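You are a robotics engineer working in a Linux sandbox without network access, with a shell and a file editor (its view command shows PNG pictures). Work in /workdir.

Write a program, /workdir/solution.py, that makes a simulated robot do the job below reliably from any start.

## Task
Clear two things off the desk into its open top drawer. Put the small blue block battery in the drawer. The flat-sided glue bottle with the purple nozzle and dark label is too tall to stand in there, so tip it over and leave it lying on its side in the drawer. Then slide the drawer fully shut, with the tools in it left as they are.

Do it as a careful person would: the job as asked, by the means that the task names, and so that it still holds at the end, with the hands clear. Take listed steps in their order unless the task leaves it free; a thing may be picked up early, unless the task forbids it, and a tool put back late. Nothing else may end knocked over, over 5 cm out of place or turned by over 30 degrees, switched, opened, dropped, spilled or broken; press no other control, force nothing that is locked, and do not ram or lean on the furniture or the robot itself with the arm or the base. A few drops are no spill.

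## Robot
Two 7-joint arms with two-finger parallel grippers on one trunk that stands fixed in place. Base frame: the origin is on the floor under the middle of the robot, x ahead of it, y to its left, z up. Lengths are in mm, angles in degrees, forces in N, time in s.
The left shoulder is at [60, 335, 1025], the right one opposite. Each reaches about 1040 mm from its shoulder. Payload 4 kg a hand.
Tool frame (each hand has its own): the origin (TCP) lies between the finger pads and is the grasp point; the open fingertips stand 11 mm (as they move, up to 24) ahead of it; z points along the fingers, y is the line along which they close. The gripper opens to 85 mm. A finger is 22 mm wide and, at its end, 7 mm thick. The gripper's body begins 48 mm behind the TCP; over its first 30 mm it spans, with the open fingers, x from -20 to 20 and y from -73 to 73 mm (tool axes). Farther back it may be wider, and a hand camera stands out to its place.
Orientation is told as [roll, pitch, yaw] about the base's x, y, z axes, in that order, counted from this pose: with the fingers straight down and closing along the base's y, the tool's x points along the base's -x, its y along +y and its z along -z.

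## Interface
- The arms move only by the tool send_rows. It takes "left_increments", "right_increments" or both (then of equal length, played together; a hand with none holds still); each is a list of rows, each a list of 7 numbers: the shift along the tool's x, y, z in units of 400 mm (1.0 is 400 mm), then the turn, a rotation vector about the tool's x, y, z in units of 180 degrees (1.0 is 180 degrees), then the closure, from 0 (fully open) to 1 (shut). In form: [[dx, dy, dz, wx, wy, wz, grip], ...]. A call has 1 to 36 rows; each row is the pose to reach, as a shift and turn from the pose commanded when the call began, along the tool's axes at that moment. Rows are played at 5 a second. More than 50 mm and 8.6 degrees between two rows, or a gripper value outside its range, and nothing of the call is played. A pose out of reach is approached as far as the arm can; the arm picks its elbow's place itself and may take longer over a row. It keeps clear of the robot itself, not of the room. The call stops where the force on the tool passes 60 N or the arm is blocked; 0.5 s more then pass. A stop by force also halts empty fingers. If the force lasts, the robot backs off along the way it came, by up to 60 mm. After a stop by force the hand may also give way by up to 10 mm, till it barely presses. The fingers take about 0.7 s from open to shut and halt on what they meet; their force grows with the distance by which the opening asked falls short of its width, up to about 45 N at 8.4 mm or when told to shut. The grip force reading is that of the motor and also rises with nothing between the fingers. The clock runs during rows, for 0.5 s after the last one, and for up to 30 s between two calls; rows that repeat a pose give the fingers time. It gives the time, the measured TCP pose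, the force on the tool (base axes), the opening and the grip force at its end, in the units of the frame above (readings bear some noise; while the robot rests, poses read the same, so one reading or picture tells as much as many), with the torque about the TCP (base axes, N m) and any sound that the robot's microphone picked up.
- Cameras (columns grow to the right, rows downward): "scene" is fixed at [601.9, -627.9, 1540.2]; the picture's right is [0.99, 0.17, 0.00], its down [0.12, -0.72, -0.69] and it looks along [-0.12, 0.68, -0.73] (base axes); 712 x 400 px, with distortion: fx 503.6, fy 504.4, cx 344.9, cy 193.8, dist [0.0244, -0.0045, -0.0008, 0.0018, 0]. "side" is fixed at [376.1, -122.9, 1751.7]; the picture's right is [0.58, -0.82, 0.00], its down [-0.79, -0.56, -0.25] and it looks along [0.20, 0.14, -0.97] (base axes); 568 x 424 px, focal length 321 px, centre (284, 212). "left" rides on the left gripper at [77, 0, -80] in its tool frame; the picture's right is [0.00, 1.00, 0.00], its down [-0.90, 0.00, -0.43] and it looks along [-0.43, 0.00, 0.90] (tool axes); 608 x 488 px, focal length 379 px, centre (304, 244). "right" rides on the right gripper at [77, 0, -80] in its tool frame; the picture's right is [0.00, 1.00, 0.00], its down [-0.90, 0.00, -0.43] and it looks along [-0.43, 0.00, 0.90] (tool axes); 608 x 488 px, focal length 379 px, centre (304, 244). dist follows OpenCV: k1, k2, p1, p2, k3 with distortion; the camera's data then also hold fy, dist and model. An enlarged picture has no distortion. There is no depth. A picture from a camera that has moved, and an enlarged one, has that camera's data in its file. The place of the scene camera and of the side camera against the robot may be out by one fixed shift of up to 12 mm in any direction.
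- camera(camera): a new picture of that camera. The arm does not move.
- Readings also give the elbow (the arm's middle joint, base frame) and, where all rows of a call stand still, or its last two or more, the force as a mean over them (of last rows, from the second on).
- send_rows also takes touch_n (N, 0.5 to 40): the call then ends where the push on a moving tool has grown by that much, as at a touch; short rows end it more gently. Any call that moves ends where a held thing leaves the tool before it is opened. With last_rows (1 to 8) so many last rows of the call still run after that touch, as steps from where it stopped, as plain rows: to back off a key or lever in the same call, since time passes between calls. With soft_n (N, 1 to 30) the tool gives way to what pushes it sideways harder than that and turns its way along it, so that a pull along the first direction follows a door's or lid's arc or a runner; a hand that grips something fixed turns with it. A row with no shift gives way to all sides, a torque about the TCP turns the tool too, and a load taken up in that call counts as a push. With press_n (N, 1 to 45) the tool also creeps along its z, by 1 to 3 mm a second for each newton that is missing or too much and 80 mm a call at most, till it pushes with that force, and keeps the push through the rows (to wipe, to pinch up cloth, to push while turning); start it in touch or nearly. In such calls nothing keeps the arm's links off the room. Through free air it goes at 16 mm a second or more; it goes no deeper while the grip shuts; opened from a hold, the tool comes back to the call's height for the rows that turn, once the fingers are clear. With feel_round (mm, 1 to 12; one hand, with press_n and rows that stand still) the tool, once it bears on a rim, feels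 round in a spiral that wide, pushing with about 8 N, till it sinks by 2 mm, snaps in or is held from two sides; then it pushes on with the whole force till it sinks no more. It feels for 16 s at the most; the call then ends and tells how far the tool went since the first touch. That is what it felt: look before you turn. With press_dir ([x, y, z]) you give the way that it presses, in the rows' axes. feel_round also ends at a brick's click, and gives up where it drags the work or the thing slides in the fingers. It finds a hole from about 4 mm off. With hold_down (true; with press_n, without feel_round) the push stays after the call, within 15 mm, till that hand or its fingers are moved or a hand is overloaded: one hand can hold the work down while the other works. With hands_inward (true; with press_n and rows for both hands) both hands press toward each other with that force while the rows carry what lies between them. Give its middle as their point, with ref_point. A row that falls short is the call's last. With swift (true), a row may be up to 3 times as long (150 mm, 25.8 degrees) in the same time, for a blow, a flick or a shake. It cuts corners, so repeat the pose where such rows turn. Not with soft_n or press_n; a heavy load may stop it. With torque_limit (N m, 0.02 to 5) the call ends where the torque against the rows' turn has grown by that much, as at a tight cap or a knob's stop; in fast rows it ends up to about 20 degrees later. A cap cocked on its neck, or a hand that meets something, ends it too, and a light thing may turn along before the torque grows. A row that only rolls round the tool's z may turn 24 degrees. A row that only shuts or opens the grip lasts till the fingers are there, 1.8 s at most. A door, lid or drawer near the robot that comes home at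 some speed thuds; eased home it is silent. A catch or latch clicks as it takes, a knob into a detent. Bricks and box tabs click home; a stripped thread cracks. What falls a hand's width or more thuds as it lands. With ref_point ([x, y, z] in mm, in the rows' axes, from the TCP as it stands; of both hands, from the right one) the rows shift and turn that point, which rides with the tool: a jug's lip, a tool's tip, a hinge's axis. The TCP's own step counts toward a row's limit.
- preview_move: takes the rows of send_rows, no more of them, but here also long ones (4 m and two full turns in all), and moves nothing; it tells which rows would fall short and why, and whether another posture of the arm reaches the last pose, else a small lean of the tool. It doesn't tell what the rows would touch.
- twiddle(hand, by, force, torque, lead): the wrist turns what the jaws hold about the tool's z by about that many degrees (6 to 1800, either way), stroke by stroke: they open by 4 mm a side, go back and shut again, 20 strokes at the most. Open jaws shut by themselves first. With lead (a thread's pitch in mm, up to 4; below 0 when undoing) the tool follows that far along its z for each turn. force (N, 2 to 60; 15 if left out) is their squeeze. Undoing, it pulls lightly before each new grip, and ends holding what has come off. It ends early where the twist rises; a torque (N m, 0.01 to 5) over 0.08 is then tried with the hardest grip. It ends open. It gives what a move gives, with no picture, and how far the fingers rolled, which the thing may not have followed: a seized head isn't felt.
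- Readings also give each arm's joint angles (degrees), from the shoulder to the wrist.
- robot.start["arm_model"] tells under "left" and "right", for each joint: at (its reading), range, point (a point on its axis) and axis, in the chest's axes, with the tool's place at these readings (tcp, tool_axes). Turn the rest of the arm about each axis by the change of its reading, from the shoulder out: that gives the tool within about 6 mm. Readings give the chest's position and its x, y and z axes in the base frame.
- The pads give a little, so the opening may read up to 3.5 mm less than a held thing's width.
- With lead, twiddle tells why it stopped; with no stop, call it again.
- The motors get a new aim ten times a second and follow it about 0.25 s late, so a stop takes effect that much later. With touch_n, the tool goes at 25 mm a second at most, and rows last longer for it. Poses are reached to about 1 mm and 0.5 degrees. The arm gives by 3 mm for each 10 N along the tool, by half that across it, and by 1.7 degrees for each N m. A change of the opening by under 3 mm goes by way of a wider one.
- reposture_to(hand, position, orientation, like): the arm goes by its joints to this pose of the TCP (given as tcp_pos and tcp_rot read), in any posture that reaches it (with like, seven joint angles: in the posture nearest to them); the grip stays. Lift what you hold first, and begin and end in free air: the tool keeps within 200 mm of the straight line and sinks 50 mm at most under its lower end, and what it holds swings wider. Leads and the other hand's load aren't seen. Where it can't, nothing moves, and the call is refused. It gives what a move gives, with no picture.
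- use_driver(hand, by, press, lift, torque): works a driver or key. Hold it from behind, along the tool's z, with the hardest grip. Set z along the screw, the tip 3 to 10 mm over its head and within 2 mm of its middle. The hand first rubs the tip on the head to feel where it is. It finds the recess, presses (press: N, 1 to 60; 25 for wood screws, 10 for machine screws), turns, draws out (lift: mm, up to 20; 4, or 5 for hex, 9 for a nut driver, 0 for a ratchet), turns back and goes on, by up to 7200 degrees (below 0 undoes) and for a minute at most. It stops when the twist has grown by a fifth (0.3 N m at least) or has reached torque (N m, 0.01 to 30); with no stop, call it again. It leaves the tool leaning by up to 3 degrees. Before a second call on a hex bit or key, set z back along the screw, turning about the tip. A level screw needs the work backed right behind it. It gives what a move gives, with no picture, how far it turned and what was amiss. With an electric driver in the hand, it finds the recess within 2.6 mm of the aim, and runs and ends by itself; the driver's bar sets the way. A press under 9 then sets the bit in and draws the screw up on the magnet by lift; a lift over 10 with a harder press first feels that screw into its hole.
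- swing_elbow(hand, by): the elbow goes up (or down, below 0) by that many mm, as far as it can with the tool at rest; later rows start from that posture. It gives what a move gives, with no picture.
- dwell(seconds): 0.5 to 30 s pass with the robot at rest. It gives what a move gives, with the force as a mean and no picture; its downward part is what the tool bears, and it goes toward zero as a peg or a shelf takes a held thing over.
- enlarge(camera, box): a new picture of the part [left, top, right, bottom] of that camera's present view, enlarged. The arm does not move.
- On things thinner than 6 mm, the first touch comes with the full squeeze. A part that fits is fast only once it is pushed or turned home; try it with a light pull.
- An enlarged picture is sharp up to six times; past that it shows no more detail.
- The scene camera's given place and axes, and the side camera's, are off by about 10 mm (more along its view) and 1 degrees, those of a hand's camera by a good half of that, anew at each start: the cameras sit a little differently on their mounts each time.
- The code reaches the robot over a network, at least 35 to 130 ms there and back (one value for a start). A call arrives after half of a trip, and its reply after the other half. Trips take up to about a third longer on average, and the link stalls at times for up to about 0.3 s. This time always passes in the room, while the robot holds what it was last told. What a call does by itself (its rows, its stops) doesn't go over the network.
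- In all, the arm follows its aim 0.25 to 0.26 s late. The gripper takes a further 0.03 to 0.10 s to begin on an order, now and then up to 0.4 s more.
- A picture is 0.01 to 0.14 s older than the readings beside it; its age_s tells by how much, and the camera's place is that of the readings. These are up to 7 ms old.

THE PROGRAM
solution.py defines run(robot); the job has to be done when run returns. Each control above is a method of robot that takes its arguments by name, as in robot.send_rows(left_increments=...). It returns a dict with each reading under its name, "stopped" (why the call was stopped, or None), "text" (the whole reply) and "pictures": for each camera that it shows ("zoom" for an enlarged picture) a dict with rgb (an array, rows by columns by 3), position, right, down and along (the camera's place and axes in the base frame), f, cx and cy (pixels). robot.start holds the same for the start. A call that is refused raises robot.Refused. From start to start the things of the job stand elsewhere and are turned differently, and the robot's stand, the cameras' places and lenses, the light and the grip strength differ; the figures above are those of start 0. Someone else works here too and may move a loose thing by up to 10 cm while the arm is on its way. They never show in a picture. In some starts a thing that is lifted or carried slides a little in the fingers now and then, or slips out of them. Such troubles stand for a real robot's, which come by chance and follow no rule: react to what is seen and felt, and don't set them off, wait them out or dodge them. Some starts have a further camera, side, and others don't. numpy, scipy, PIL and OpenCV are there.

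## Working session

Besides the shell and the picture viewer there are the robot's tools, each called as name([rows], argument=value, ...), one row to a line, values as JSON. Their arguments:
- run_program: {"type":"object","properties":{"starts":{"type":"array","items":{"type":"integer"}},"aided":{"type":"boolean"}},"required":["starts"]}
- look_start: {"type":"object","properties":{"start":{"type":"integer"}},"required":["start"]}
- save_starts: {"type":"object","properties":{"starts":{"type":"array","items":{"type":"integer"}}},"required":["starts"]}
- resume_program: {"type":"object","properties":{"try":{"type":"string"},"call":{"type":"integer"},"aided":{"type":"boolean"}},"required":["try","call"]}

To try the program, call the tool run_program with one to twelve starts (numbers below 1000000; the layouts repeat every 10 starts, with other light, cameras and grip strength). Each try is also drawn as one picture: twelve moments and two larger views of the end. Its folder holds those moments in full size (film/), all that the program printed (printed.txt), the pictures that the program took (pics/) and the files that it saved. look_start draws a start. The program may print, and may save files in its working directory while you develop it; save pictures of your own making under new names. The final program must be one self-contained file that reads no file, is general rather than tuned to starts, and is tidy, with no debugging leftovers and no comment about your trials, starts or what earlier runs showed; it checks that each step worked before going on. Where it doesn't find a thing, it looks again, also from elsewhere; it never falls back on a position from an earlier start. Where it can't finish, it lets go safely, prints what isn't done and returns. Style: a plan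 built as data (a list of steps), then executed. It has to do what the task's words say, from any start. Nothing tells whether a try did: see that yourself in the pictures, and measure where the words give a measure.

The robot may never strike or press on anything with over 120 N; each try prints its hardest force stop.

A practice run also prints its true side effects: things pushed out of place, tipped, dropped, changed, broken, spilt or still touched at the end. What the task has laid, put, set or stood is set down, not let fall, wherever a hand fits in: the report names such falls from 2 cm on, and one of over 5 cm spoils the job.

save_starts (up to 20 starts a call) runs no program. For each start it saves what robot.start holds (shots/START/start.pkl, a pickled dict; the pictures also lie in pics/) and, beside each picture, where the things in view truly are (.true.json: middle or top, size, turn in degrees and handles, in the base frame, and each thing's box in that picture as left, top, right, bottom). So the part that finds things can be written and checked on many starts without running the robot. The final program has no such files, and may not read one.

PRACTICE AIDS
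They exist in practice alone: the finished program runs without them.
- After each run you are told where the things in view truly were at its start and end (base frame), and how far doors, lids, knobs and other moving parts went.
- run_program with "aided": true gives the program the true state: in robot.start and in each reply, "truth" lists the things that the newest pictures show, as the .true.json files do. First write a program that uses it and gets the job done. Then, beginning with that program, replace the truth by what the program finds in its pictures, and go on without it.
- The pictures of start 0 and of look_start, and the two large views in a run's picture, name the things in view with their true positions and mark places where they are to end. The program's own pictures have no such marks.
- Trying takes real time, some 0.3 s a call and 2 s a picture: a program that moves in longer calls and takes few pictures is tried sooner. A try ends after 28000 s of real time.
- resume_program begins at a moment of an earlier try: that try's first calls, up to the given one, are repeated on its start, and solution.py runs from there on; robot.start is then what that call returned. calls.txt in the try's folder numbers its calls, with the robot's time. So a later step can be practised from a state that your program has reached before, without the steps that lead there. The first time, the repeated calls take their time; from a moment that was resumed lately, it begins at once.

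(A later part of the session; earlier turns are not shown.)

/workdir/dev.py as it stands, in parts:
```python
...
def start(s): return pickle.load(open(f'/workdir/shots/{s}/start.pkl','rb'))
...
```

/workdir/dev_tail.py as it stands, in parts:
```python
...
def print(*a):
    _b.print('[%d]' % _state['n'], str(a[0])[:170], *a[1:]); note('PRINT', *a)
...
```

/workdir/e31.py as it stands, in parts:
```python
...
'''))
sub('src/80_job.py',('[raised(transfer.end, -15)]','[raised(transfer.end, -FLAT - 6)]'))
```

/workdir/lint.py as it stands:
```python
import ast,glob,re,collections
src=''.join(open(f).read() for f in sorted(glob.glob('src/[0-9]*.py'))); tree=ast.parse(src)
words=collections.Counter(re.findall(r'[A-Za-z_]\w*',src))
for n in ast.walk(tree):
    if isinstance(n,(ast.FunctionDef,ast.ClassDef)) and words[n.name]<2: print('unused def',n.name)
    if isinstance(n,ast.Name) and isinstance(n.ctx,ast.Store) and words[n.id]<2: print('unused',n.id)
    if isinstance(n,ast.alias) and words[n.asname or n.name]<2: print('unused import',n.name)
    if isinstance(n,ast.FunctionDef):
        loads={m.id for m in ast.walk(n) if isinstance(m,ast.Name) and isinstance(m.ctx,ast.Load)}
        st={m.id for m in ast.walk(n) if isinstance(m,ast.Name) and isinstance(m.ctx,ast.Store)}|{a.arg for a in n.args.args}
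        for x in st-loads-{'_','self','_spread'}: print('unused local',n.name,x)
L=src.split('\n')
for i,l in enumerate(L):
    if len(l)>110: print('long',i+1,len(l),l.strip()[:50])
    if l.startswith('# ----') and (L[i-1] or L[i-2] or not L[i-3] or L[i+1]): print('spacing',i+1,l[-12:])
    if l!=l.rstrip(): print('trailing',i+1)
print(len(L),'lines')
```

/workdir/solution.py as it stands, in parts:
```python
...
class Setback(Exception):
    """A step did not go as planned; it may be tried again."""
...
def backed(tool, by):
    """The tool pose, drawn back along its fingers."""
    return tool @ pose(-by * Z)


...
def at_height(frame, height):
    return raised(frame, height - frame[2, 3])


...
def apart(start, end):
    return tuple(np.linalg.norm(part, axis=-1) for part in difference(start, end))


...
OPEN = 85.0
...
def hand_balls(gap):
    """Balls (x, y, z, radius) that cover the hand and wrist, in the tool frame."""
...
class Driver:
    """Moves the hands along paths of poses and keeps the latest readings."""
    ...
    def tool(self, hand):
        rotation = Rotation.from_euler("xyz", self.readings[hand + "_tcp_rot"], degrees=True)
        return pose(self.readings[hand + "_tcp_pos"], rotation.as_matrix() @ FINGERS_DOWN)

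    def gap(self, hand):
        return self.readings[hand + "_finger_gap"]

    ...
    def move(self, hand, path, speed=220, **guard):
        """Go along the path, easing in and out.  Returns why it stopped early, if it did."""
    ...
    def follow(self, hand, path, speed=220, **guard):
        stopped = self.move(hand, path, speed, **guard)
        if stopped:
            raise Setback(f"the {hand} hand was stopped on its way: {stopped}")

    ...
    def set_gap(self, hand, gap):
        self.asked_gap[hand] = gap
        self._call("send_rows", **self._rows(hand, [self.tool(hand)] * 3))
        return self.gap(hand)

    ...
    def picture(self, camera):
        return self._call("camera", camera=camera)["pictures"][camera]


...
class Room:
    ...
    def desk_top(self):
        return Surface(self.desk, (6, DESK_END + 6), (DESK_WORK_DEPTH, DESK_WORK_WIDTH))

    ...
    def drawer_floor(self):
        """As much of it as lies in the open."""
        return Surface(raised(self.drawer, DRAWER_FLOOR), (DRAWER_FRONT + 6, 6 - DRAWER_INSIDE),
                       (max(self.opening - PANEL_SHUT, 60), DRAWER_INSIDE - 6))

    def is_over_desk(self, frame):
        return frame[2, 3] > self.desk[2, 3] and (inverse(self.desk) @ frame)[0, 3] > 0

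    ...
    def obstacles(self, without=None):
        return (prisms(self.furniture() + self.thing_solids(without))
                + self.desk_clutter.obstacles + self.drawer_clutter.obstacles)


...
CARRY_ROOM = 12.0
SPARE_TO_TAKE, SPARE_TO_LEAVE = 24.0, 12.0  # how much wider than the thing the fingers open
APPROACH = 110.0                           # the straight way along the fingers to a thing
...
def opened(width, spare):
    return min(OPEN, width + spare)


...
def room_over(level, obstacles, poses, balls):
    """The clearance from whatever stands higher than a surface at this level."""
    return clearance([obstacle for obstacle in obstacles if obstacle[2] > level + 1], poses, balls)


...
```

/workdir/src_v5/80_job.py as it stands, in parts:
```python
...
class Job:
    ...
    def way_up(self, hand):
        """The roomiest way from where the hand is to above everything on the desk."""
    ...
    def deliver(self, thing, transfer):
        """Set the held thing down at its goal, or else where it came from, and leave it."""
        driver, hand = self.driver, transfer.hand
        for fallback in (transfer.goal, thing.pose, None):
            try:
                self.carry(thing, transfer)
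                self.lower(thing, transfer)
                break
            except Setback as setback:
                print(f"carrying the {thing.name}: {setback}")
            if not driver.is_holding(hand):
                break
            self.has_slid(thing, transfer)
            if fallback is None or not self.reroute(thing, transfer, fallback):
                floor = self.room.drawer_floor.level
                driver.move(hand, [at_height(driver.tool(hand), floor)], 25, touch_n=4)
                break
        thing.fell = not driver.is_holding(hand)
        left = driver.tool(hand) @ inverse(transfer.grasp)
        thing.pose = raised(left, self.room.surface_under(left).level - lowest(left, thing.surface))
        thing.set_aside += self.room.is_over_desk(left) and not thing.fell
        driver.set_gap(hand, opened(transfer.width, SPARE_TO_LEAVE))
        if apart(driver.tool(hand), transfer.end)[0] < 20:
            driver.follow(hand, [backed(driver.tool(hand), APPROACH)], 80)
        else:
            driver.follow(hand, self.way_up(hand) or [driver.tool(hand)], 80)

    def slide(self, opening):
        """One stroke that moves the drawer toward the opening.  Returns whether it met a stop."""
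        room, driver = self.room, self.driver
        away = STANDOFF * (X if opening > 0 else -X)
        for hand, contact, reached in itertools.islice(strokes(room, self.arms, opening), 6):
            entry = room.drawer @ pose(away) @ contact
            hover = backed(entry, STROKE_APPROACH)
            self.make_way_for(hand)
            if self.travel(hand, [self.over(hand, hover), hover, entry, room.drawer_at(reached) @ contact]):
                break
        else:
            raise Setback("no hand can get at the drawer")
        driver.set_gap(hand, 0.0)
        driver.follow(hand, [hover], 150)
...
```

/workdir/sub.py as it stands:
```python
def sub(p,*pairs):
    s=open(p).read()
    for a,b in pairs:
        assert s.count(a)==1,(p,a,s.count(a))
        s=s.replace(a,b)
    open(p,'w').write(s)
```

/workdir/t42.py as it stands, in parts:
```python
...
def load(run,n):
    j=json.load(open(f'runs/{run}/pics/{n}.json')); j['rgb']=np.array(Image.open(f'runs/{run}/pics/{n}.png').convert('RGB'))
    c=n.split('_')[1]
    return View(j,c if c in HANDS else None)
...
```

View /workdir/viz/s410.png

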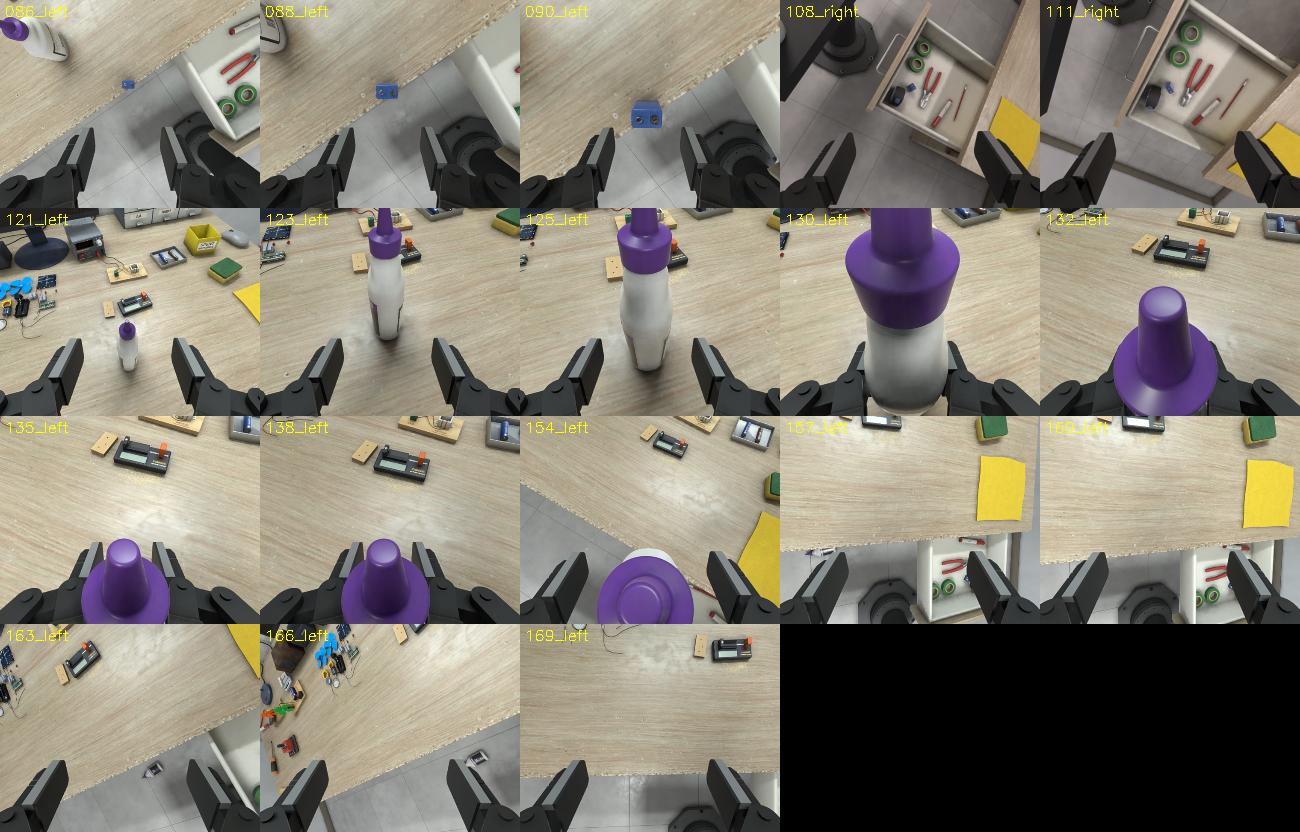

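```bash
cd /workdir; cp solution.py final_v5.py; python - <<'EOF'
from sub import sub
sub('src/80_job.py', ('''        thing.set_aside += self.room.is_over_desk(left) and not thing.fell
        driver.set_gap(hand, opened(transfer.width, SPARE_TO_LEAVE))
        if apart(driver.tool(hand), transfer.end)[0] < 20:
            driver.follow(hand, [backed(driver.tool(hand), APPROACH)], 80)
        else:
            driver.follow(hand, self.way_up(hand) or [driver.tool(hand)], 80)
''', '''        thing.set_aside += self.room.is_over_desk(left) and not thing.fell
        self.let_go(thing, transfer)

    def let_go(self, thing, transfer):
        """Open the fingers, draw back and feel that they are empty; if not, take the thing back."""
        room, driver, hand = self.room, self.driver, transfer.hand
        wide = room_over(room.desk_top.level, room.obstacles(without=thing), driver.tool(hand),
                         hand_balls(OPEN)) > CARRY_ROOM and room.is_over_desk(thing.pose)
        driver.set_gap(hand, OPEN if wide else opened(transfer.width, SPARE_TO_LEAVE))
        for _ in range(3):
            there = driver.tool(hand)
            away = [backed(there, APPROACH)] if apart(there, transfer.end)[0] < 20 else self.way_up(hand)
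            driver.follow(hand, away or [there], 80)
            if driver.set_gap(hand, 0.0) < 5:
                return
            thing.fell = True
            driver.move(hand, [*away[-2::-1], there, at_height(there, room.drawer_floor.level)], 25, touch_n=4)
            driver.set_gap(hand, OPEN)
        raise Setback(f"the {thing.name} doesn't come out of the hand")
'''))
EOF
python lint.py; awk 'length>110' src/*.py
cat > dev_resume.py <<'EOF'

import pickle as _pk
def run(robot):
    base = _pk.load(open('/workdir/shots/0/start.pkl', 'rb')) if False else None
    class R: pass
    d = Driver.__new__(Driver); d.robot = robot; d.readings = dict(robot.start); d.asked_gap = {'left': 54.0, 'right': 85.0}
    h = 'left'
    def tell(s): print(s, np.round(d.tool(h)[:3, 3]), 'gap', d.gap(h), 'F', d.readings[h + '_wrist_force'])
    tell('begin')
    here = d.tool(h)
    if here[2, 3] > 860:      # after backing off, thing still in the hand
        there = backed(here, -APPROACH)
        d.picture(h); d.set_gap(h, 0.0); tell('shut'); d.picture(h)
        print(d.move(h, [there, at_height(there, 594)], 25, touch_n=4)); tell('back')
    d.picture(h); d.set_gap(h, OPEN); tell('open'); d.picture(h)
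    print(d.move(h, [backed(d.tool(h), APPROACH)], 80)); tell('away'); d.picture(h)
    d.set_gap(h, 0.0); tell('shut'); d.picture(h)
EOF
cat src/[0-9]*.py dev_resume.py > solution.py; python -c "import solution"
```

```text
unused def run
long 1638 111 driver.move(hand, [*away[-2::-1], there, at_height
1779 lines
            driver.move(hand, [*away[-2::-1], there, at_height(there, room.drawer_floor.level)], 25, touch_n=4)
```

resume_program(try="027_start410", call=124)

```text
start 410: the program ran to its end; ended at 329 s after 7 calls; force stops 0; side effects: glue bottle is still touched; picture: runs/028_start410/film.png
truly, at the start (base frame, mm): block battery middle [701.0, 167.0, 774.0], turned -126.0 degrees; top desk drawer floor top [640.0, -170.0, 594.0], turned -90.0 degrees; glue bottle middle [861.0, 250.0, 837.0], turned 162.0 degrees; top desk drawer middle [643.0, -170.0, 621.0], slid to 300.0 (shut 0.0, open 380.0)
truly, at the end (base frame, mm): block battery middle [465.0, -223.0, 618.0], turned 150.0 degrees; top desk drawer floor top [569.0, -170.0, 594.0], turned -90.0 degrees; glue bottle middle [695.0, 95.0, 908.0], turned -161.0 degrees; top desk drawer middle [572.0, -170.0, 621.0], slid to 371.3 (shut 0.0, open 380.0); tester slider middle [1017.0, 146.0, 773.0], slid to -0.0 (shut 0.0, open 14.0); battery tester middle [1005.0, 177.0, 764.0], turned -87.0 degrees; drilled plywood offcut middle [1015.0, 256.0, 754.0], turned -8.0 degrees; microfibre cloth middle [842.0, -232.0, 753.0]; pencil middle [689.0, -160.0, 598.0], turned -85.0 degrees; sponge middle [1030.0, -160.0, 766.0]; insulating tape middle [439.0, -50.0, 603.0], turned -90.0 degrees
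truly, parts that move: top desk drawer slides from 0 (shut) to 380 (open) mm: 300 at the start, 300 to 371.3 on the way, 371.3 at the end; tester slider slides from 0 (shut) to 14 (open) mm: -0 at the start, -0 to -0 on the way, -0 at the end
begin [801. 133. 849.] gap 40.2 F [0.1, 0.7, -2.0]
open [802. 133. 848.] gap 85.0 F [-0.2, -0.3, -2.8]
None
away [720. 105. 916.] gap 85.0 F [-0.5, -0.2, -3.3]
shut [720. 104. 916.] gap 39.7 F [-0.1, 0.2, 1.4]
```

resume_program(try="027_start410", call=126)

```text
start 410: the program ran to its end; ended at 340 s after 11 calls; force stops 0; side effects: glue bottle is still touched; picture: runs/029_start410/film.png
truly, at the start (base frame, mm): block battery middle [701.0, 167.0, 774.0], turned -126.0 degrees; top desk drawer floor top [640.0, -170.0, 594.0], turned -90.0 degrees; glue bottle middle [861.0, 250.0, 837.0], turned 162.0 degrees; top desk drawer middle [643.0, -170.0, 621.0], slid to 300.0 (shut 0.0, open 380.0)
truly, at the end (base frame, mm): block battery middle [465.0, -223.0, 618.0], turned 150.0 degrees; top desk drawer floor top [569.0, -170.0, 594.0], turned -90.0 degrees; glue bottle middle [695.0, 95.0, 909.0], turned -161.0 degrees; top desk drawer middle [572.0, -170.0, 621.0], slid to 371.3 (shut 0.0, open 380.0); tester slider middle [1017.0, 146.0, 773.0], slid to -0.0 (shut 0.0, open 14.0); battery tester middle [1005.0, 177.0, 764.0], turned -87.0 degrees; drilled plywood offcut middle [1015.0, 256.0, 754.0], turned -8.0 degrees; microfibre cloth middle [842.0, -232.0, 753.0]; pencil middle [689.0, -160.0, 598.0], turned -85.0 degrees; sponge middle [1030.0, -160.0, 766.0]; insulating tape middle [439.0, -50.0, 603.0], turned -90.0 degrees
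truly, parts that move: top desk drawer slides from 0 (shut) to 380 (open) mm: 300 at the start, 300 to 371.3 on the way, 371.3 at the end; tester slider slides from 0 (shut) to 14 (open) mm: -0 at the start, -0 to -0 on the way, -0 at the end
begin [720. 104. 916.] gap 54.6 F [0.1, 0.7, -2.0]
shut [720. 105. 916.] gap 39.5 F [1.2, -0.1, 0.4]
stopped in row 26 (left hand): the force on the tool changed by as much as was asked; the commanded pose now lies on the row's line, as far along as the tool got
back [802. 132. 849.] gap 40.3 F [-0.9, -0.6, -0.3]
open [802. 132. 849.] gap 85.1 F [-0.6, -0.1, 0.3]
None
away [722. 105. 916.] gap 85.1 F [0.7, 1.0, -2.3]
shut [722. 105. 916.] gap 39.5 F [-0.3, 0.1, -0.8]
```

```bash
cd /workdir; ls; wc -l src/*.py; cat dev_resume.py; ls runs 2>/dev/null | tail -20
```

```text
ana.py
ana2.py
base.py
build.sh
cam.py
dev.py
dev_faults.py
dev_perch.py
dev_resume.py
dev_tail.py
e30.py
e31.py
e_left0.npy
elbows.py
errs.pkl
final.py
final_v5.py
geo.py
inhand.py
lint.py
mont.py
msgs.py
o1.txt
o2.txt
o3.txt
ortho.py
pics
runs
sfm.py
sheet.py
shots
show.py
solution.py
src
src_v1
src_v2
src_v3
src_v4
src_v5
start0
sub.py
survey_main.py
swv.py
t0.py
t1.py
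t10.py
t11.py
t12.py
t13.py
t14.py
t15.py
t16.py
t17.py
t18.py
t19.py
t2.py
t20.py
t21.py
t22.py
t23.py
t24.py
t25.py
t26.py
t27.py
t28.py
t3.py
t30.py
t31.py
t32.py
t33.py
t34.py
t35.py
t36.py
t37.py
t38.py
t39.py
t4.py
t40.py
t41.py
t42.py
t43.py
t44.py
t45.py
t5.py
t6.py
t7.py
t8.py
t9.py
viz
  133 src/10_geometry.py
  186 src/20_robot.py
  207 src/30_views.py
  145 src/40_models.py
  229 src/50_room.py
  125 src/60_look.py
  349 src/70_plan.py
  404 src/80_job.py
 1778 total

import pickle as _pk
def run(robot):
    base = _pk.load(open('/workdir/shots/0/start.pkl', 'rb')) if False else None
    class R: pass
    d = Driver.__new__(Driver); d.robot = robot; d.readings = dict(robot.start); d.asked_gap = {'left': 54.0, 'right': 85.0}
    h = 'left'
    def tell(s): print(s, np.round(d.tool(h)[:3, 3]), 'gap', d.gap(h), 'F', d.readings[h + '_wrist_force'])
    tell('begin')
    here = d.tool(h)
    if here[2, 3] > 860:      # after backing off, thing still in the hand
        there = backed(here, -APPROACH)
        d.picture(h); d.set_gap(h, 0.0); tell('shut'); d.picture(h)
        print(d.move(h, [there, at_height(there, 594)], 25, touch_n=4)); tell('back')
    d.picture(h); d.set_gap(h, OPEN); tell('open'); d.picture(h)
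    print(d.move(h, [backed(d.tool(h), APPROACH)], 80)); tell('away'); d.picture(h)
    d.set_gap(h, 0.0); tell('shut'); d.picture(h)
025_start306
025_start307
025_start308
025_start309
025_start310
025_start311
026_start400
026_start401
026_start402
026_start403
026_start404
026_start405
027_start406
027_start407
027_start408
027_start409
027_start410
027_start413
028_start410
029_start410
```

```bash
cd /workdir; cat src/80_job.py
```

```text
# --------------------------------------------------------------------------------------- job

SURE = 0.33                                # the certainty from which a thing counts as found
WORKING_OPENING = FULL_TRAVEL - 8
SQUEEZE = 12.0                             # how much narrower than a thing the fingers are asked to be


class Job:
    """The steps of the plan, and the moves and looks that they are made of."""

    def __init__(self, robot):
        self.driver = Driver(robot)
        self.arms = self.driver.arms
        self.battery, self.bottle = block_battery(), glue_bottle()
        self.room = Room([self.battery, self.bottle])
        self.errors = dict.fromkeys(HANDS)
        self.views = [View(picture, camera if camera in HANDS else None)
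                      for camera, picture in robot.start["pictures"].items()]
        self.drawer_views = []

    # Moving an empty hand

    def over(self, hand, frame, height=HIGH, spare=40):
        return self.arms[hand].drawn_in(at_height(frame, max(frame[2, 3], DESK_HEIGHT + height)), spare)

    def way_up(self, hand):
        """The roomiest way from where the hand is to above everything on the desk."""
        start = self.driver.tool(hand)
        if start[2, 3] > DESK_HEIGHT + HIGH - 5:
            return []
        steps = [start, backed(start, 50), backed(start, APPROACH), raised(start, 90)]
        if self.room.desk is not None:
            steps.append(pose(-100 * self.room.desk[:3, 0]) @ start)
        obstacles, balls = self.room.obstacles(), hand_balls(self.driver.asked_gap[hand])

        def tightness(way):
            poses = densified([start, *way], 10)
            nearness = np.sum(1 / (1 + clearance(obstacles, poses, balls).clip(0, 35)) - 1 / 36)
            return round(nearness, 2) + 0.5 * (self.arms[hand].slack(poses[-1]) < LEAST_SLACK)

        return min(([step, self.over(hand, step, spare=spare)] for spare in (40, 110) for step in steps),
                   key=tightness)

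    def travel(self, hand, path):
        """Bring the hand to the path's first pose, which is high up, if it can then follow the rest.

        Before it goes on down, the arm takes a posture with the elbow up and the joints far from their ends.
        """
        driver = self.driver
        way = self.way_up(hand)
        if way:
            driver.follow(hand, way, 150)
        if len(path) > 1 or not driver.can_follow(hand, path):
            driver.move(hand, [self.over(hand, driver.tool(hand), HIGH + 70, 110)])
            high = self.over(hand, path[0], HIGH + 70, 110)
            if not any(driver.reposture(hand, high, like) and driver.can_follow(hand, path)
                       for _, like in self.arms[hand].postures([high, *path])[:3]):
                return False
        driver.follow(hand, path[:1])
        return True

    def park(self, hand):
        """Draw the arm back to its own side, elbow and all."""
        driver, arm = self.driver, self.arms[hand]
        spot = pose((380, 480 * arm.side, 1100)) @ yawed(50 * arm.side) @ pose(rotation=FINGERS_DOWN)
        if apart(driver.tool(hand), spot)[0] > 20 and not self.travel(hand, [spot]):
            raise Setback(f"the {hand} arm can't be drawn back")
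        if driver.elbow_is_inward(hand):
            driver.reposture(hand, spot, arm.joints(spot, SWIVELS[1])[0])

    def make_way_for(self, hand):
        self.park(HANDS[1 - HANDS.index(hand)])

    # Looking

    def snap(self, hand):
        view = View(self.driver.picture(hand), hand, self.driver.gap(hand))
        view.correct(self.errors[hand])
        return view

    def look(self, target, count, hand=None, tilts=(5, 20, 35), earlier=()):
        """Views of the target from new sides, by the given hand or else the handier one."""
        driver, views = self.driver, []
        options = viewpoints(target, (380, 460, 540, 620), tilts)
        options = options[np.abs(options[:, 2, 3] - DESK_HEIGHT - HIGH - 60) < 60]
        options = options[clearance(self.room.obstacles(), options, hand_balls(OPEN)) >= FAR]
        usable = {h: options[self.arms[h].slack(options) > 50] for h in HANDS}
        handiness = {h: len(usable[h]) / (300 + apart(driver.tool(h), pose(target))[0]) for h in HANDS}
        hand = hand or max(HANDS, key=handiness.get)
        options = usable[hand]
        sights = (options @ CAMERA_MOUNT)[:, :3, 3] - target
        unblocked = clearance(prisms(self.room.furniture()), facing(target, sights, Y),
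                              grid([0], [0], range(60, 260, 15)))
        costs = 0.5 * np.linalg.norm(sights, axis=1) - 10 * np.minimum(unblocked, 30)
        used = [view.eye - target for view in earlier]
        self.make_way_for(hand)
        for _ in range(min(count + 3, len(options))):
            shift, spin = apart(driver.tool(hand), options)
            angles = np.degrees(np.arccos(np.clip(unit(sights) @ unit(np.reshape(used, (-1, 3))).T, -1, 1)))
            order = np.argsort(costs + shift + 3 * spin + 25 * np.maximum(0, 35 - angles).sum(1))[:40]
            direct = (k for k in order if self.arms[hand].postures([driver.tool(hand), options[k]])[0][0] > 5)
            chosen = next(direct, order[0])
            if self.travel(hand, [options[chosen]]):
                if driver.asked_gap[hand] < OPEN - 5:
                    driver.set_gap(hand, OPEN)
                views.append(self.snap(hand))
            if len(views) == count:
                break
            used.append(sights[chosen])
        return views

    def find(self, thing):
        """Look for the thing where it was last, and then all over the desk and the drawer."""
        room = self.room
        surfaces = room.desk_top, room.drawer_floor
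        places = [*carried(room.desk, np.array([(120, 300, 30), (120, -20, 30), (150, 560, 30)])),
                  *carried(room.drawer, np.array([(150, 0, DRAWER_FLOOR)]))]
        if thing.pose is not None:
            last = thing.pose[:3, 3]
            places = [last] + sorted(places, key=lambda place: np.linalg.norm(place - last))
        for place in places:
            views = self.look(place, 2)
            found, sure = locate(thing, views, surfaces)
            doubtful = thing.fell or sure < SURE + 0.1 or np.linalg.norm(found[:3, 3] - place) > 150
            if sure > 0.15 and doubtful:
                views += self.look(found[:3, 3], 2, earlier=views)
                found, sure = locate_askew(thing, views, surfaces)
            if sure > SURE:
                thing.pose, thing.located = found, True
                return
        raise Setback(f"the {thing.name} is nowhere to be seen")

    def find_all(self):
        for thing in self.room.things:
            if not thing.located:
                self.find(thing)

    def confirm(self, thing, view):
        """Check that the thing is still where it was, as far as the view shows that place."""
        _, seen, whole = thing.outline.evidence(thing.pose[None], view, 1.5)[:, 0]
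        if seen < 0.3 * whole or not self.room.in_sight(thing, view.eye):
            return
        expected = thing.pose
        found, fit = thing.outline.fitted(expected, [view], (3, 3, 0, 0, 0, 4))
        colour = colour_share(thing, found, [view])
        sure = fit * (1 if colour is None else colour) * 2 ** thing.false_alarms
        if sure < 0.42 or apart(expected, found)[0] > 8 + 4 * thing.false_alarms:
            thing.located = False
            self.find(thing)
            thing.false_alarms += int(apart(expected, thing.pose)[0] < 4)
            raise Setback(f"the {thing.name} seemed to have been moved")

    # Handling a thing

    def take(self, thing, transfers):
        """Grip the thing for the first of the transfers that the arm can do, and return that one."""
        driver, views = self.driver, []
        for transfer in itertools.islice(transfers, 5):
            hand, tool = transfer.hand, twisted(thing.pose, transfer.twist) @ transfer.grasp
            hover = backed(tool, APPROACH)
            self.make_way_for(hand)
            if self.travel(hand, [self.over(hand, hover), hover, tool, *transfer.onward_path()]):
                break
        else:
            return None
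        driver.set_gap(hand, opened(transfer.width, SPARE_TO_TAKE))
        for station in (None, hover, backed(tool, 50)):
            if station is not None:
                driver.follow(hand, [station], 120)
            views.append(self.snap(hand))
            for other in self.room.things:
                if other is thing or not self.room.is_inside_drawer(other):
                    self.confirm(other, views[-1])
        thing.pose, _ = thing.outline.fitted(thing.pose, views, (2.5, 2.5, 0, 0, 0, 3), rounds=9)
        thing.located = False
        tool = twisted(thing.pose, transfer.twist) @ transfer.grasp
        driver.follow(hand, [backed(tool, 25), tool], 60, touch_n=5)
        if abs(driver.set_gap(hand, transfer.width - SQUEEZE) - transfer.width) > 5:
            driver.set_gap(hand, opened(transfer.width, SPARE_TO_TAKE))
            raise Setback(f"the fingers missed the {thing.name}")
        return transfer

    def has_slid(self, thing, transfer):
        """See how the thing sits in the fingers now, and whether that matters for the transfer."""
        tool = self.driver.tool(transfer.hand)
        thing.pose = expected = tool @ inverse(transfer.grasp)
        if thing.tinted:
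            thing.pose = held_pose(thing, self.snap(transfer.hand), tool, transfer.grasp)
        return np.greater(apart(expected, thing.pose), (6, 5)).any()

    def reroute(self, thing, transfer, goal):
        """Change the transfer to suit how and where the thing is held now, if a way is found."""
        hand = transfer.hand
        grasp = inverse(thing.pose) @ self.driver.tool(hand)
        planner = Planner(self.room, self.arms, thing, held=True)
        for option in itertools.islice(planner.deliveries(hand, grasp, transfer.width, goal), 4):
            if self.driver.can_follow(hand, option.onward_path()):
                transfer.grasp, transfer.goal, transfer.route = option.grasp, option.goal, option.route
                return True
        return False

    def carry(self, thing, transfer, reroutes=4):
        """Bring the held thing to just over its goal, on a new way whenever it has slid."""
        legs = [(transfer.route[:1], 80, {}), (transfer.route[1:], 130, {})]
        if transfer.route[-1][2, 3] > transfer.end[2, 3] + HOVER + 10:
            legs.append(([raised(transfer.end, HOVER)], 50, {"touch_n": 5}))
        for path, speed, guard in legs:
            if not path:
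                continue
            self.driver.follow(transfer.hand, path, speed, **guard)
            if self.has_slid(thing, transfer) and reroutes and self.reroute(thing, transfer, transfer.goal):
                self.carry(thing, transfer, reroutes - 1)
                return

    def lower(self, thing, transfer):
        """Go down till the thing rests; a touch above the goal is felt for again, more firmly."""
        driver, hand = self.driver, transfer.hand
        for force in (3, 5, 7):
            touched = driver.move(hand, [raised(transfer.end, -FLAT - 6)], 12, touch_n=force)
            height = driver.tool(hand)[2, 3] - transfer.end[2, 3]
            if not touched or height < 6 or not driver.is_holding(hand):
                break
        if not touched or height > thing.unseen_slide + 6:
            raise Setback(f"the {thing.name} doesn't come to rest where it should")

    def deliver(self, thing, transfer):
        """Set the held thing down at its goal, or else where it came from, and leave it."""
        driver, hand = self.driver, transfer.hand
        for fallback in (transfer.goal, thing.pose, None):
            try:
                self.carry(thing, transfer)
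                self.lower(thing, transfer)
                break
            except Setback as setback:
                print(f"carrying the {thing.name}: {setback}")
            if not driver.is_holding(hand):
                break
            self.has_slid(thing, transfer)
            if fallback is None or not self.reroute(thing, transfer, fallback):
                floor = self.room.drawer_floor.level
                driver.move(hand, [at_height(driver.tool(hand), floor)], 25, touch_n=4)
                break
        thing.fell = not driver.is_holding(hand)
        left = driver.tool(hand) @ inverse(transfer.grasp)
        thing.pose = raised(left, self.room.surface_under(left).level - lowest(left, thing.surface))
        thing.set_aside += self.room.is_over_desk(left) and not thing.fell
        self.let_go(thing, transfer)

    def let_go(self, thing, transfer):
        """Open the fingers, draw back and feel that they are empty; if not, take the thing back."""
        room, driver, hand = self.room, self.driver, transfer.hand
        wide = room_over(room.desk_top.level, room.obstacles(without=thing), driver.tool(hand),
                         hand_balls(OPEN)) > CARRY_ROOM and room.is_over_desk(thing.pose)
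        driver.set_gap(hand, OPEN if wide else opened(transfer.width, SPARE_TO_LEAVE))
        for _ in range(3):
            there = driver.tool(hand)
            away = [backed(there, APPROACH)] if apart(there, transfer.end)[0] < 20 else self.way_up(hand)
            driver.follow(hand, away or [there], 80)
            if driver.set_gap(hand, 0.0) < 5:
                return
            thing.fell = True
            driver.move(hand, [*away[-2::-1], there, at_height(there, room.drawer_floor.level)], 25, touch_n=4)
            driver.set_gap(hand, OPEN)
        raise Setback(f"the {thing.name} doesn't come out of the hand")

    def slide(self, opening):
        """One stroke that moves the drawer toward the opening.  Returns whether it met a stop."""
        room, driver = self.room, self.driver
        away = STANDOFF * (X if opening > 0 else -X)
        for hand, contact, reached in itertools.islice(strokes(room, self.arms, opening), 6):
            entry = room.drawer @ pose(away) @ contact
            hover = backed(entry, STROKE_APPROACH)
            self.make_way_for(hand)
            if self.travel(hand, [self.over(hand, hover), hover, entry, room.drawer_at(reached) @ contact]):
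                break
        else:
            raise Setback("no hand can get at the drawer")
        driver.set_gap(hand, 0.0)
        driver.follow(hand, [hover], 150)
        driver.follow(hand, [entry], 100, touch_n=8)
        legs = [(room.opening, 20, 20), (reached, 80, 20)]
        if reached < 1:
            legs[1:] = [(min(20, room.opening), 80, 20), (min(5, room.opening), 10, 10), (-10, 3, 10)]
        stopped = any(driver.move(hand, [room.drawer_at(aim) @ contact], speed, touch_n=force)
                      for aim, speed, force in legs)
        tool = driver.tool(hand)
        room.drawer = room.drawer_at(PANEL_SHUT + contact[0, 3] - (inverse(room.desk) @ tool)[0, 3])
        leaving = pose(room.desk[:3, :3] @ away) @ tool
        driver.follow(hand, [leaving], 50)
        driver.follow(hand, [backed(leaving, STROKE_APPROACH)], 150)
        return stopped

    # The steps of the plan

    def survey(self):
        """Find the furniture and the two things; the hand cameras are calibrated on the way."""
        room = self.room
        room.desk = None
        desk, aimed_at, _ = find_desk(self.views, rough=True)
        on_desk, in_drawer = (desk @ (130, 320, 30, 1))[:3], (aimed_at @ (130, 0, -100, 1))[:3]
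        fresh = [*self.look(in_drawer, 3, "right"), *self.look(in_drawer, 2, "left"),
                 *self.look(on_desk, 3, "left")]
        self.views += fresh
        hand_views = [view for view in self.views if view.hand]
        self.errors, doubts = mounting_errors(hand_views)
        for view in hand_views:
            view.correct(self.errors[view.hand])
        desk, drawer, quality = find_desk(hand_views[-10:], rough=False)
        if max(doubts.values()) > 0.8 or quality < 0.45 or apart(aimed_at, drawer)[0] > 80:
            raise Setback("the pictures don't show the drawer well enough")
        room.desk, room.drawer = desk, drawer
        for thing in room.things:
            thing.pose, sure = locate(thing, fresh, [room.desk_top])
            thing.located = sure > SURE + 0.15
        self.find_all()
        room.desk_clutter = clutter(fresh, room.desk_top, room.thing_solids())

    def widen(self):
        """Draw the drawer out to give the hand room beside the desk's edge, and map its floor."""
        room, outline = self.room, drawer_outline()
        if room.opening < WORKING_OPENING - 15:
            self.drawer_views = []
            self.slide(WORKING_OPENING)
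        middle = (room.drawer @ (190, 0, DRAWER_FLOOR, 1))[:3]
        self.drawer_views += self.look(middle, 4, tilts=(5, 20), earlier=self.drawer_views)
        if len(self.drawer_views) < 2:
            raise Setback("no hand can look into the drawer")
        guesses = room.drawer_at(np.arange(60, FULL_TRAVEL + 10, 2))
        guess = guesses[outline.score(guesses, self.drawer_views, 2).argmax()]
        room.drawer, quality = outline.fitted(guess, self.drawer_views, (2, 0, 0, 0, 0, 0), room.desk[:3, :3])
        if quality < 0.35 or room.opening < WORKING_OPENING - 15:
            raise Setback("the drawer hasn't come out far enough")
        solids = desk_solids(room.desk)[:1] + drawer_solids(room.drawer)
        room.drawer_clutter = clutter(self.drawer_views, room.drawer_floor, solids)
        if not len(drawer_spots(room, self.bottle)[0]):
            raise Setback("no bare place for the bottle is to be seen in the drawer")

    def stow(self, thing):
        """Bring the thing into the drawer, by way of handier places on the desk if need be."""
        room = self.room
        for _ in range(5):
            self.find_all()
            inside = room.is_inside_drawer(thing)
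            if inside and not thing.fell:
                return
            for moved, transfers in prospects(room, self.arms, thing):
                transfer = self.take(moved, transfers)
                if transfer:
                    self.deliver(moved, transfer)
                    break
            else:
                if inside:
                    return
                thing.located = False
                raise Setback(f"no hand can take the {thing.name} where it is")
        raise Setback(f"the {thing.name} is still not in the drawer")

    def shut(self):
        """Push the drawer in, stroke by stroke, till it is felt to be home."""
        self.room.forget_contents()
        stopped = any(self.slide(0.0) for _ in range(4))
        if not stopped or abs(self.room.opening) > 5:
            raise Setback(f"the drawer is {self.room.opening:.0f} mm from shut")

    def withdraw(self):
        for hand in HANDS:
            self.park(hand)


# -------------------------------------------------------------------------------------- plan

Step = namedtuple("Step", "title action tries")      # an action raises Setback unless it has worked


def succeeds(step):
    for _ in range(step.tries):
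        try:
            step.action()
            return True
        except Setback as setback:
            print(f"{step.title}: {setback}")
    return False


def execute(steps):
    """Do the steps in order, up to the first that fails.  Returns those that are not done."""
    for number, step in enumerate(steps):
        if not succeeds(step):
            return steps[number:]
    return []


def run(robot):
    job = Job(robot)
    plan = [Step("find the drawer and the two things", job.survey, 4),
            Step("draw the drawer out and map its floor", job.widen, 3),
            Step("put the battery in the drawer", partial(job.stow, job.battery), 6),
            Step("lay the glue bottle in the drawer", partial(job.stow, job.bottle), 6),
            Step("slide the drawer shut", job.shut, 3)]
    ending = [Step("take the hands clear", job.withdraw, 2)]
    undone = execute(plan) + execute(ending)
    print("Not done: " + "; ".join(step.title for step in undone) if undone else "Done.")
```

```bash
cd /workdir; for r in 028 029; do echo == $r; cat runs/${r}_start410/printed.txt; ls runs/${r}_start410 runs/${r}_start410/pics runs/${r}_start410/film; done; cat src/20_robot.py
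```

```text
== 028
begin [801. 133. 849.] gap 40.2 F [0.1, 0.7, -2.0]
open [802. 133. 848.] gap 85.0 F [-0.2, -0.3, -2.8]
None
away [720. 105. 916.] gap 85.0 F [-0.5, -0.2, -3.3]
shut [720. 104. 916.] gap 39.7 F [-0.1, 0.2, 1.4]
runs/028_start410:
calls.txt
film
film.png
pics
printed.txt
solution.py

runs/028_start410/film:
00_0s.png
01_23s.png
02_46s.png
03_69s.png
04_107s.png
05_123s.png
06_155s.png
07_195s.png
08_224s.png
09_262s.png
10_295s.png
11_329s.png

runs/028_start410/pics:
148_left.json
148_left.png
150_left.json
150_left.png
152_left.json
152_left.png
154_left.json
154_left.png
== 029
begin [720. 104. 916.] gap 54.6 F [0.1, 0.7, -2.0]
shut [720. 105. 916.] gap 39.5 F [1.2, -0.1, 0.4]
stopped in row 26 (left hand): the force on the tool changed by as much as was asked; the commanded pose now lies on the row's line, as far along as the tool got
back [802. 132. 849.] gap 40.3 F [-0.9, -0.6, -0.3]
open [802. 132. 849.] gap 85.1 F [-0.6, -0.1, 0.3]
None
away [722. 105. 916.] gap 85.1 F [0.7, 1.0, -2.3]
shut [722. 105. 916.] gap 39.5 F [-0.3, 0.1, -0.8]
runs/029_start410:
calls.txt
film
film.png
pics
printed.txt
solution.py

runs/029_start410/film:
00_321s.png
01_321s.png
02_321s.png
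03_338s.png
04_338s.png
05_338s.png
06_338s.png
07_338s.png
08_338s.png
09_340s.png
10_340s.png
11_340s.png

runs/029_start410/pics:
151_left.json
151_left.png
153_left.json
153_left.png
155_left.json
155_left.png
157_left.json
157_left.png
160_left.json
160_left.png
162_left.json
162_left.png

# ------------------------------------------------------------------------------------- robot

FINGERS_DOWN = np.diag([-1.0, 1.0, -1.0])
OPEN = 85.0
WRIST_BACK = 310.0                         # from the TCP to the point in which the wrist's axes meet
CAMERA_MOUNT = facing((77, 0, -80), (-0.4315, 0, 0.9021), Y)
SWIVELS = (0, 25, 50)                      # of the elbow, outward from straight up
ROBOT_STAND = ((-90, -470, 0), (180, 470, 760))


def tip_reach(gap):
    """How far the fingertips stand ahead of the TCP at this opening."""
    return float(np.interp(gap, (0, 21, 42, 65, 85), (24, 23.5, 21.5, 17, 11)))


def finger_boxes(gap):
    """Pad, finger, its link and the knuckle, on both sides, as boxes in the tool frame."""
    inner, tip, knuckle = gap / 2, tip_reach(gap), np.interp(gap, (0, 65), (63, 73))
    boxes = [((-11, inner, tip - 37), (11, inner + 7, tip)),
             ((-11, inner + 7, tip - 42), (11, inner + 14, tip - 6)),
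             ((-18, inner, tip - 58), (18, inner + 30, tip - 42)),
             ((-18, 40, -92), (18, knuckle, -48))]
    return boxes + [((a[0], -b[1], a[2]), (b[0], -a[1], b[2])) for a, b in boxes]


@lru_cache
def hand_balls(gap):
    """Balls (x, y, z, radius) that cover the hand and wrist, in the tool frame."""
    body = [((-20, -40, -100), (20, 40, -48)), ((-55, -18, -119), (-30, 18, -82)),
            ((66, -13, -114), (99, 13, -82)), ((35, -47, -165), (80, 47, -140))]
    points = np.concatenate([part for box in finger_boxes(gap) + body
                             for part in (corners(*box), box_edges(*box, 28)[:, 0])])
    wrist = [(0, 0, z, 40) for z in range(-125, -260, -22)] + [(0, 0, -305, 60)]
    return np.vstack([np.c_[points, np.zeros(len(points))], wrist])


class Arm:
    """A shoulder-elbow-wrist model of one arm, to rank poses before the robot previews them."""

    def __init__(self, hand, start):
        model = start["arm_model"][hand]
        points = np.array(model["point"]) + start["chest position"]
        self.side = 1 if hand == "left" else -1
        self.shoulder = points[1]
        self.upper = np.linalg.norm(points[3] - points[1])
        self.fore = np.linalg.norm(points[5] - points[3])
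        self.limits = np.array(model["range"])

    def span(self, poses):
        return poses[..., :3, 3] - WRIST_BACK * poses[..., :3, 2] - self.shoulder

    def joints(self, poses, swivel):
        """Joint angles and the elbow's place, with the elbow swung outward from straight up."""
        span = self.span(poses)
        length = np.clip(np.linalg.norm(span, axis=-1, keepdims=True),
                         self.upper - self.fore + 1, self.upper + self.fore - 1)
        line = unit(span)
        left = unit(np.cross(Z, line))
        angle = np.radians(swivel) * self.side
        bulge = np.cos(angle) * np.cross(line, left) + np.sin(angle) * left
        ahead = (self.upper ** 2 - self.fore ** 2 + length ** 2) / (2 * length)
        elbow = ahead * line + np.sqrt(np.maximum(self.upper ** 2 - ahead ** 2, 0)) * bulge
        hinge = np.cross(bulge, line)
        upper, fore = (facing((0, 0, 0), d, np.cross(hinge, d))[..., :3, :3]
                       for d in (elbow, length * line - elbow))
        hand = np.swapaxes(fore, -1, -2) @ poses[..., :3, :3] @ np.diag([-1.0, -1.0, 1.0])
        bend = np.arccos(np.clip(np.sum(upper[..., 2] * fore[..., 2], -1), -1, 1))
        angles = np.stack([*self._roll_bend_roll(upper), bend, *self._roll_bend_roll(hand)], -1)
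        signs = (-self.side, 1, self.side, 1, self.side, 1, self.side)
        return np.degrees(angles) * signs, elbow + self.shoulder

    @staticmethod
    def _roll_bend_roll(r):
        return (np.arctan2(r[..., 1, 2], r[..., 0, 2]), np.arccos(np.clip(r[..., 2, 2], -1, 1)),
                np.arctan2(r[..., 2, 1], -r[..., 2, 0]))

    def slack(self, poses):
        """How far (about in mm) the poses lie within the arm's reach."""
        stretch = self.upper + self.fore - np.linalg.norm(self.span(poses), axis=-1)
        bends = [(self.limits[1::2, 1] - self.joints(poses, swivel)[0][..., 1::2]).min(-1)
                 for swivel in SWIVELS[::2]]
        return np.minimum(stretch, 3 * np.max(bends, 0))

    def drawn_in(self, frame, spare=40):
        """The pose, moved level toward the shoulder if the arm would be too far stretched there."""
        span = self.span(frame)
        level = np.sqrt(max((self.upper + self.fore - spare) ** 2 - span[2] ** 2, 0))
        return pose(-max(np.hypot(*span[:2]) - level, 0) * unit(span * (1, 1, 0))) @ frame

    def postures(self, path):
        """(margin in degrees, joint angles at the start) of postures to follow a path, best first."""
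        poses, found = densified(path, 20, 4), []
        for swivel, flipped in itertools.product(SWIVELS, (False, True)):
            angles = self.joints(poses, swivel)[0]
            if flipped:
                angles = angles * (1, 1, 1, 1, 1, -1, 1) + (0, 0, 0, 0, 180, 0, 180)
            angles = np.unwrap((angles + 180) % 360 - 180, period=360, axis=0)
            margin = (self.limits[:, 1] - np.abs(angles)).min(0)
            found.append((min(margin[::2].min(), 3 * margin[1::2].min(), 50 - swivel / 5), angles[0]))
        return sorted(found, key=lambda item: -item[0])


class Driver:
    """Moves the hands along paths of poses and keeps the latest readings."""

    def __init__(self, robot):
        self.robot = robot
        self.readings = dict(robot.start)
        self.arms = {hand: Arm(hand, robot.start) for hand in HANDS}
        self.asked_gap = {hand: self.gap(hand) for hand in HANDS}

    def tool(self, hand):
        rotation = Rotation.from_euler("xyz", self.readings[hand + "_tcp_rot"], degrees=True)
        return pose(self.readings[hand + "_tcp_pos"], rotation.as_matrix() @ FINGERS_DOWN)

    def gap(self, hand):
        return self.readings[hand + "_finger_gap"]

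    def elbow_is_inward(self, hand):
        arm = self.arms[hand]
        return (self.readings[hand + "_elbow"][1] - arm.shoulder[1]) * arm.side < -30

    def _call(self, control, **arguments):
        try:
            reply = getattr(self.robot, control)(**arguments)
        except self.robot.Refused as refusal:
            raise Setback(f"the robot refused {control}: {refusal}") from None
        self.readings.update(reply)
        return reply

    def _rows(self, hand, poses):
        shift, spin = difference(self.tool(hand), np.asarray(poses))
        closure = np.full(len(shift), np.clip(1 - self.asked_gap[hand] / OPEN, 0, 1))
        return {hand + "_increments": np.c_[shift / 400, spin / 180, closure].tolist()}

    def can_follow(self, hand, path):
        poses = densified([self.tool(hand), *path], 400, 60)[1:]
        try:
            reply = self._call("preview_move", **self._rows(hand, poses))
        except Setback:
            return False
        return "fall short" not in reply["text"]

    def move(self, hand, path, speed=220, **guard):
        """Go along the path, easing in and out.  Returns why it stopped early, if it did."""
        poses = densified([self.tool(hand), *path], speed / 100, min(0.3, 0.05 + speed / 500))
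        shift, spin = apart(poses[:-1], poses[1:])
        rows = np.cumsum(np.maximum(shift / (speed / 5), spin / min(7.5, 1 + speed / 25)))
        calls = int(max(rows[-1] / 32, spin.sum() / 170)) + 1
        count = int(rows[-1] / calls) + 3
        pace = np.minimum(np.minimum(np.arange(1, count + 1), np.arange(count, 0, -1)), 3)
        for call in range(calls):
            marks = rows[-1] * (call + np.r_[np.cumsum(pace) / pace.sum(), 1]) / calls
            aims = poses[1 + np.minimum(np.searchsorted(rows, marks), len(rows) - 1)]
            stopped = self._call("send_rows", **self._rows(hand, aims), **guard)["stopped"]
            if stopped or np.greater(apart(self.tool(hand), aims[-1]), (8, 3)).any():
                return stopped or "it fell short"
        return None

    def follow(self, hand, path, speed=220, **guard):
        stopped = self.move(hand, path, speed, **guard)
        if stopped:
            raise Setback(f"the {hand} hand was stopped on its way: {stopped}")

    def reposture(self, hand, target, like):
        """Go by the joints to the target, in a posture like the given one.  Returns whether it did."""
        angles = Rotation.from_matrix(target[:3, :3] @ FINGERS_DOWN).as_euler("xyz", degrees=True)
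        try:
            return not self._call("reposture_to", hand=hand, position=target[:3, 3].tolist(),
                                  orientation=angles.tolist(), like=like.tolist())["stopped"]
        except Setback:
            return False

    def set_gap(self, hand, gap):
        self.asked_gap[hand] = gap
        self._call("send_rows", **self._rows(hand, [self.tool(hand)] * 3))
        return self.gap(hand)

    def is_holding(self, hand):
        """Whether something keeps the fingers from closing as far as they are asked to."""
        return self.set_gap(hand, self.asked_gap[hand]) > self.asked_gap[hand] + 3

    def picture(self, camera):
        return self._call("camera", camera=camera)["pictures"][camera]
```

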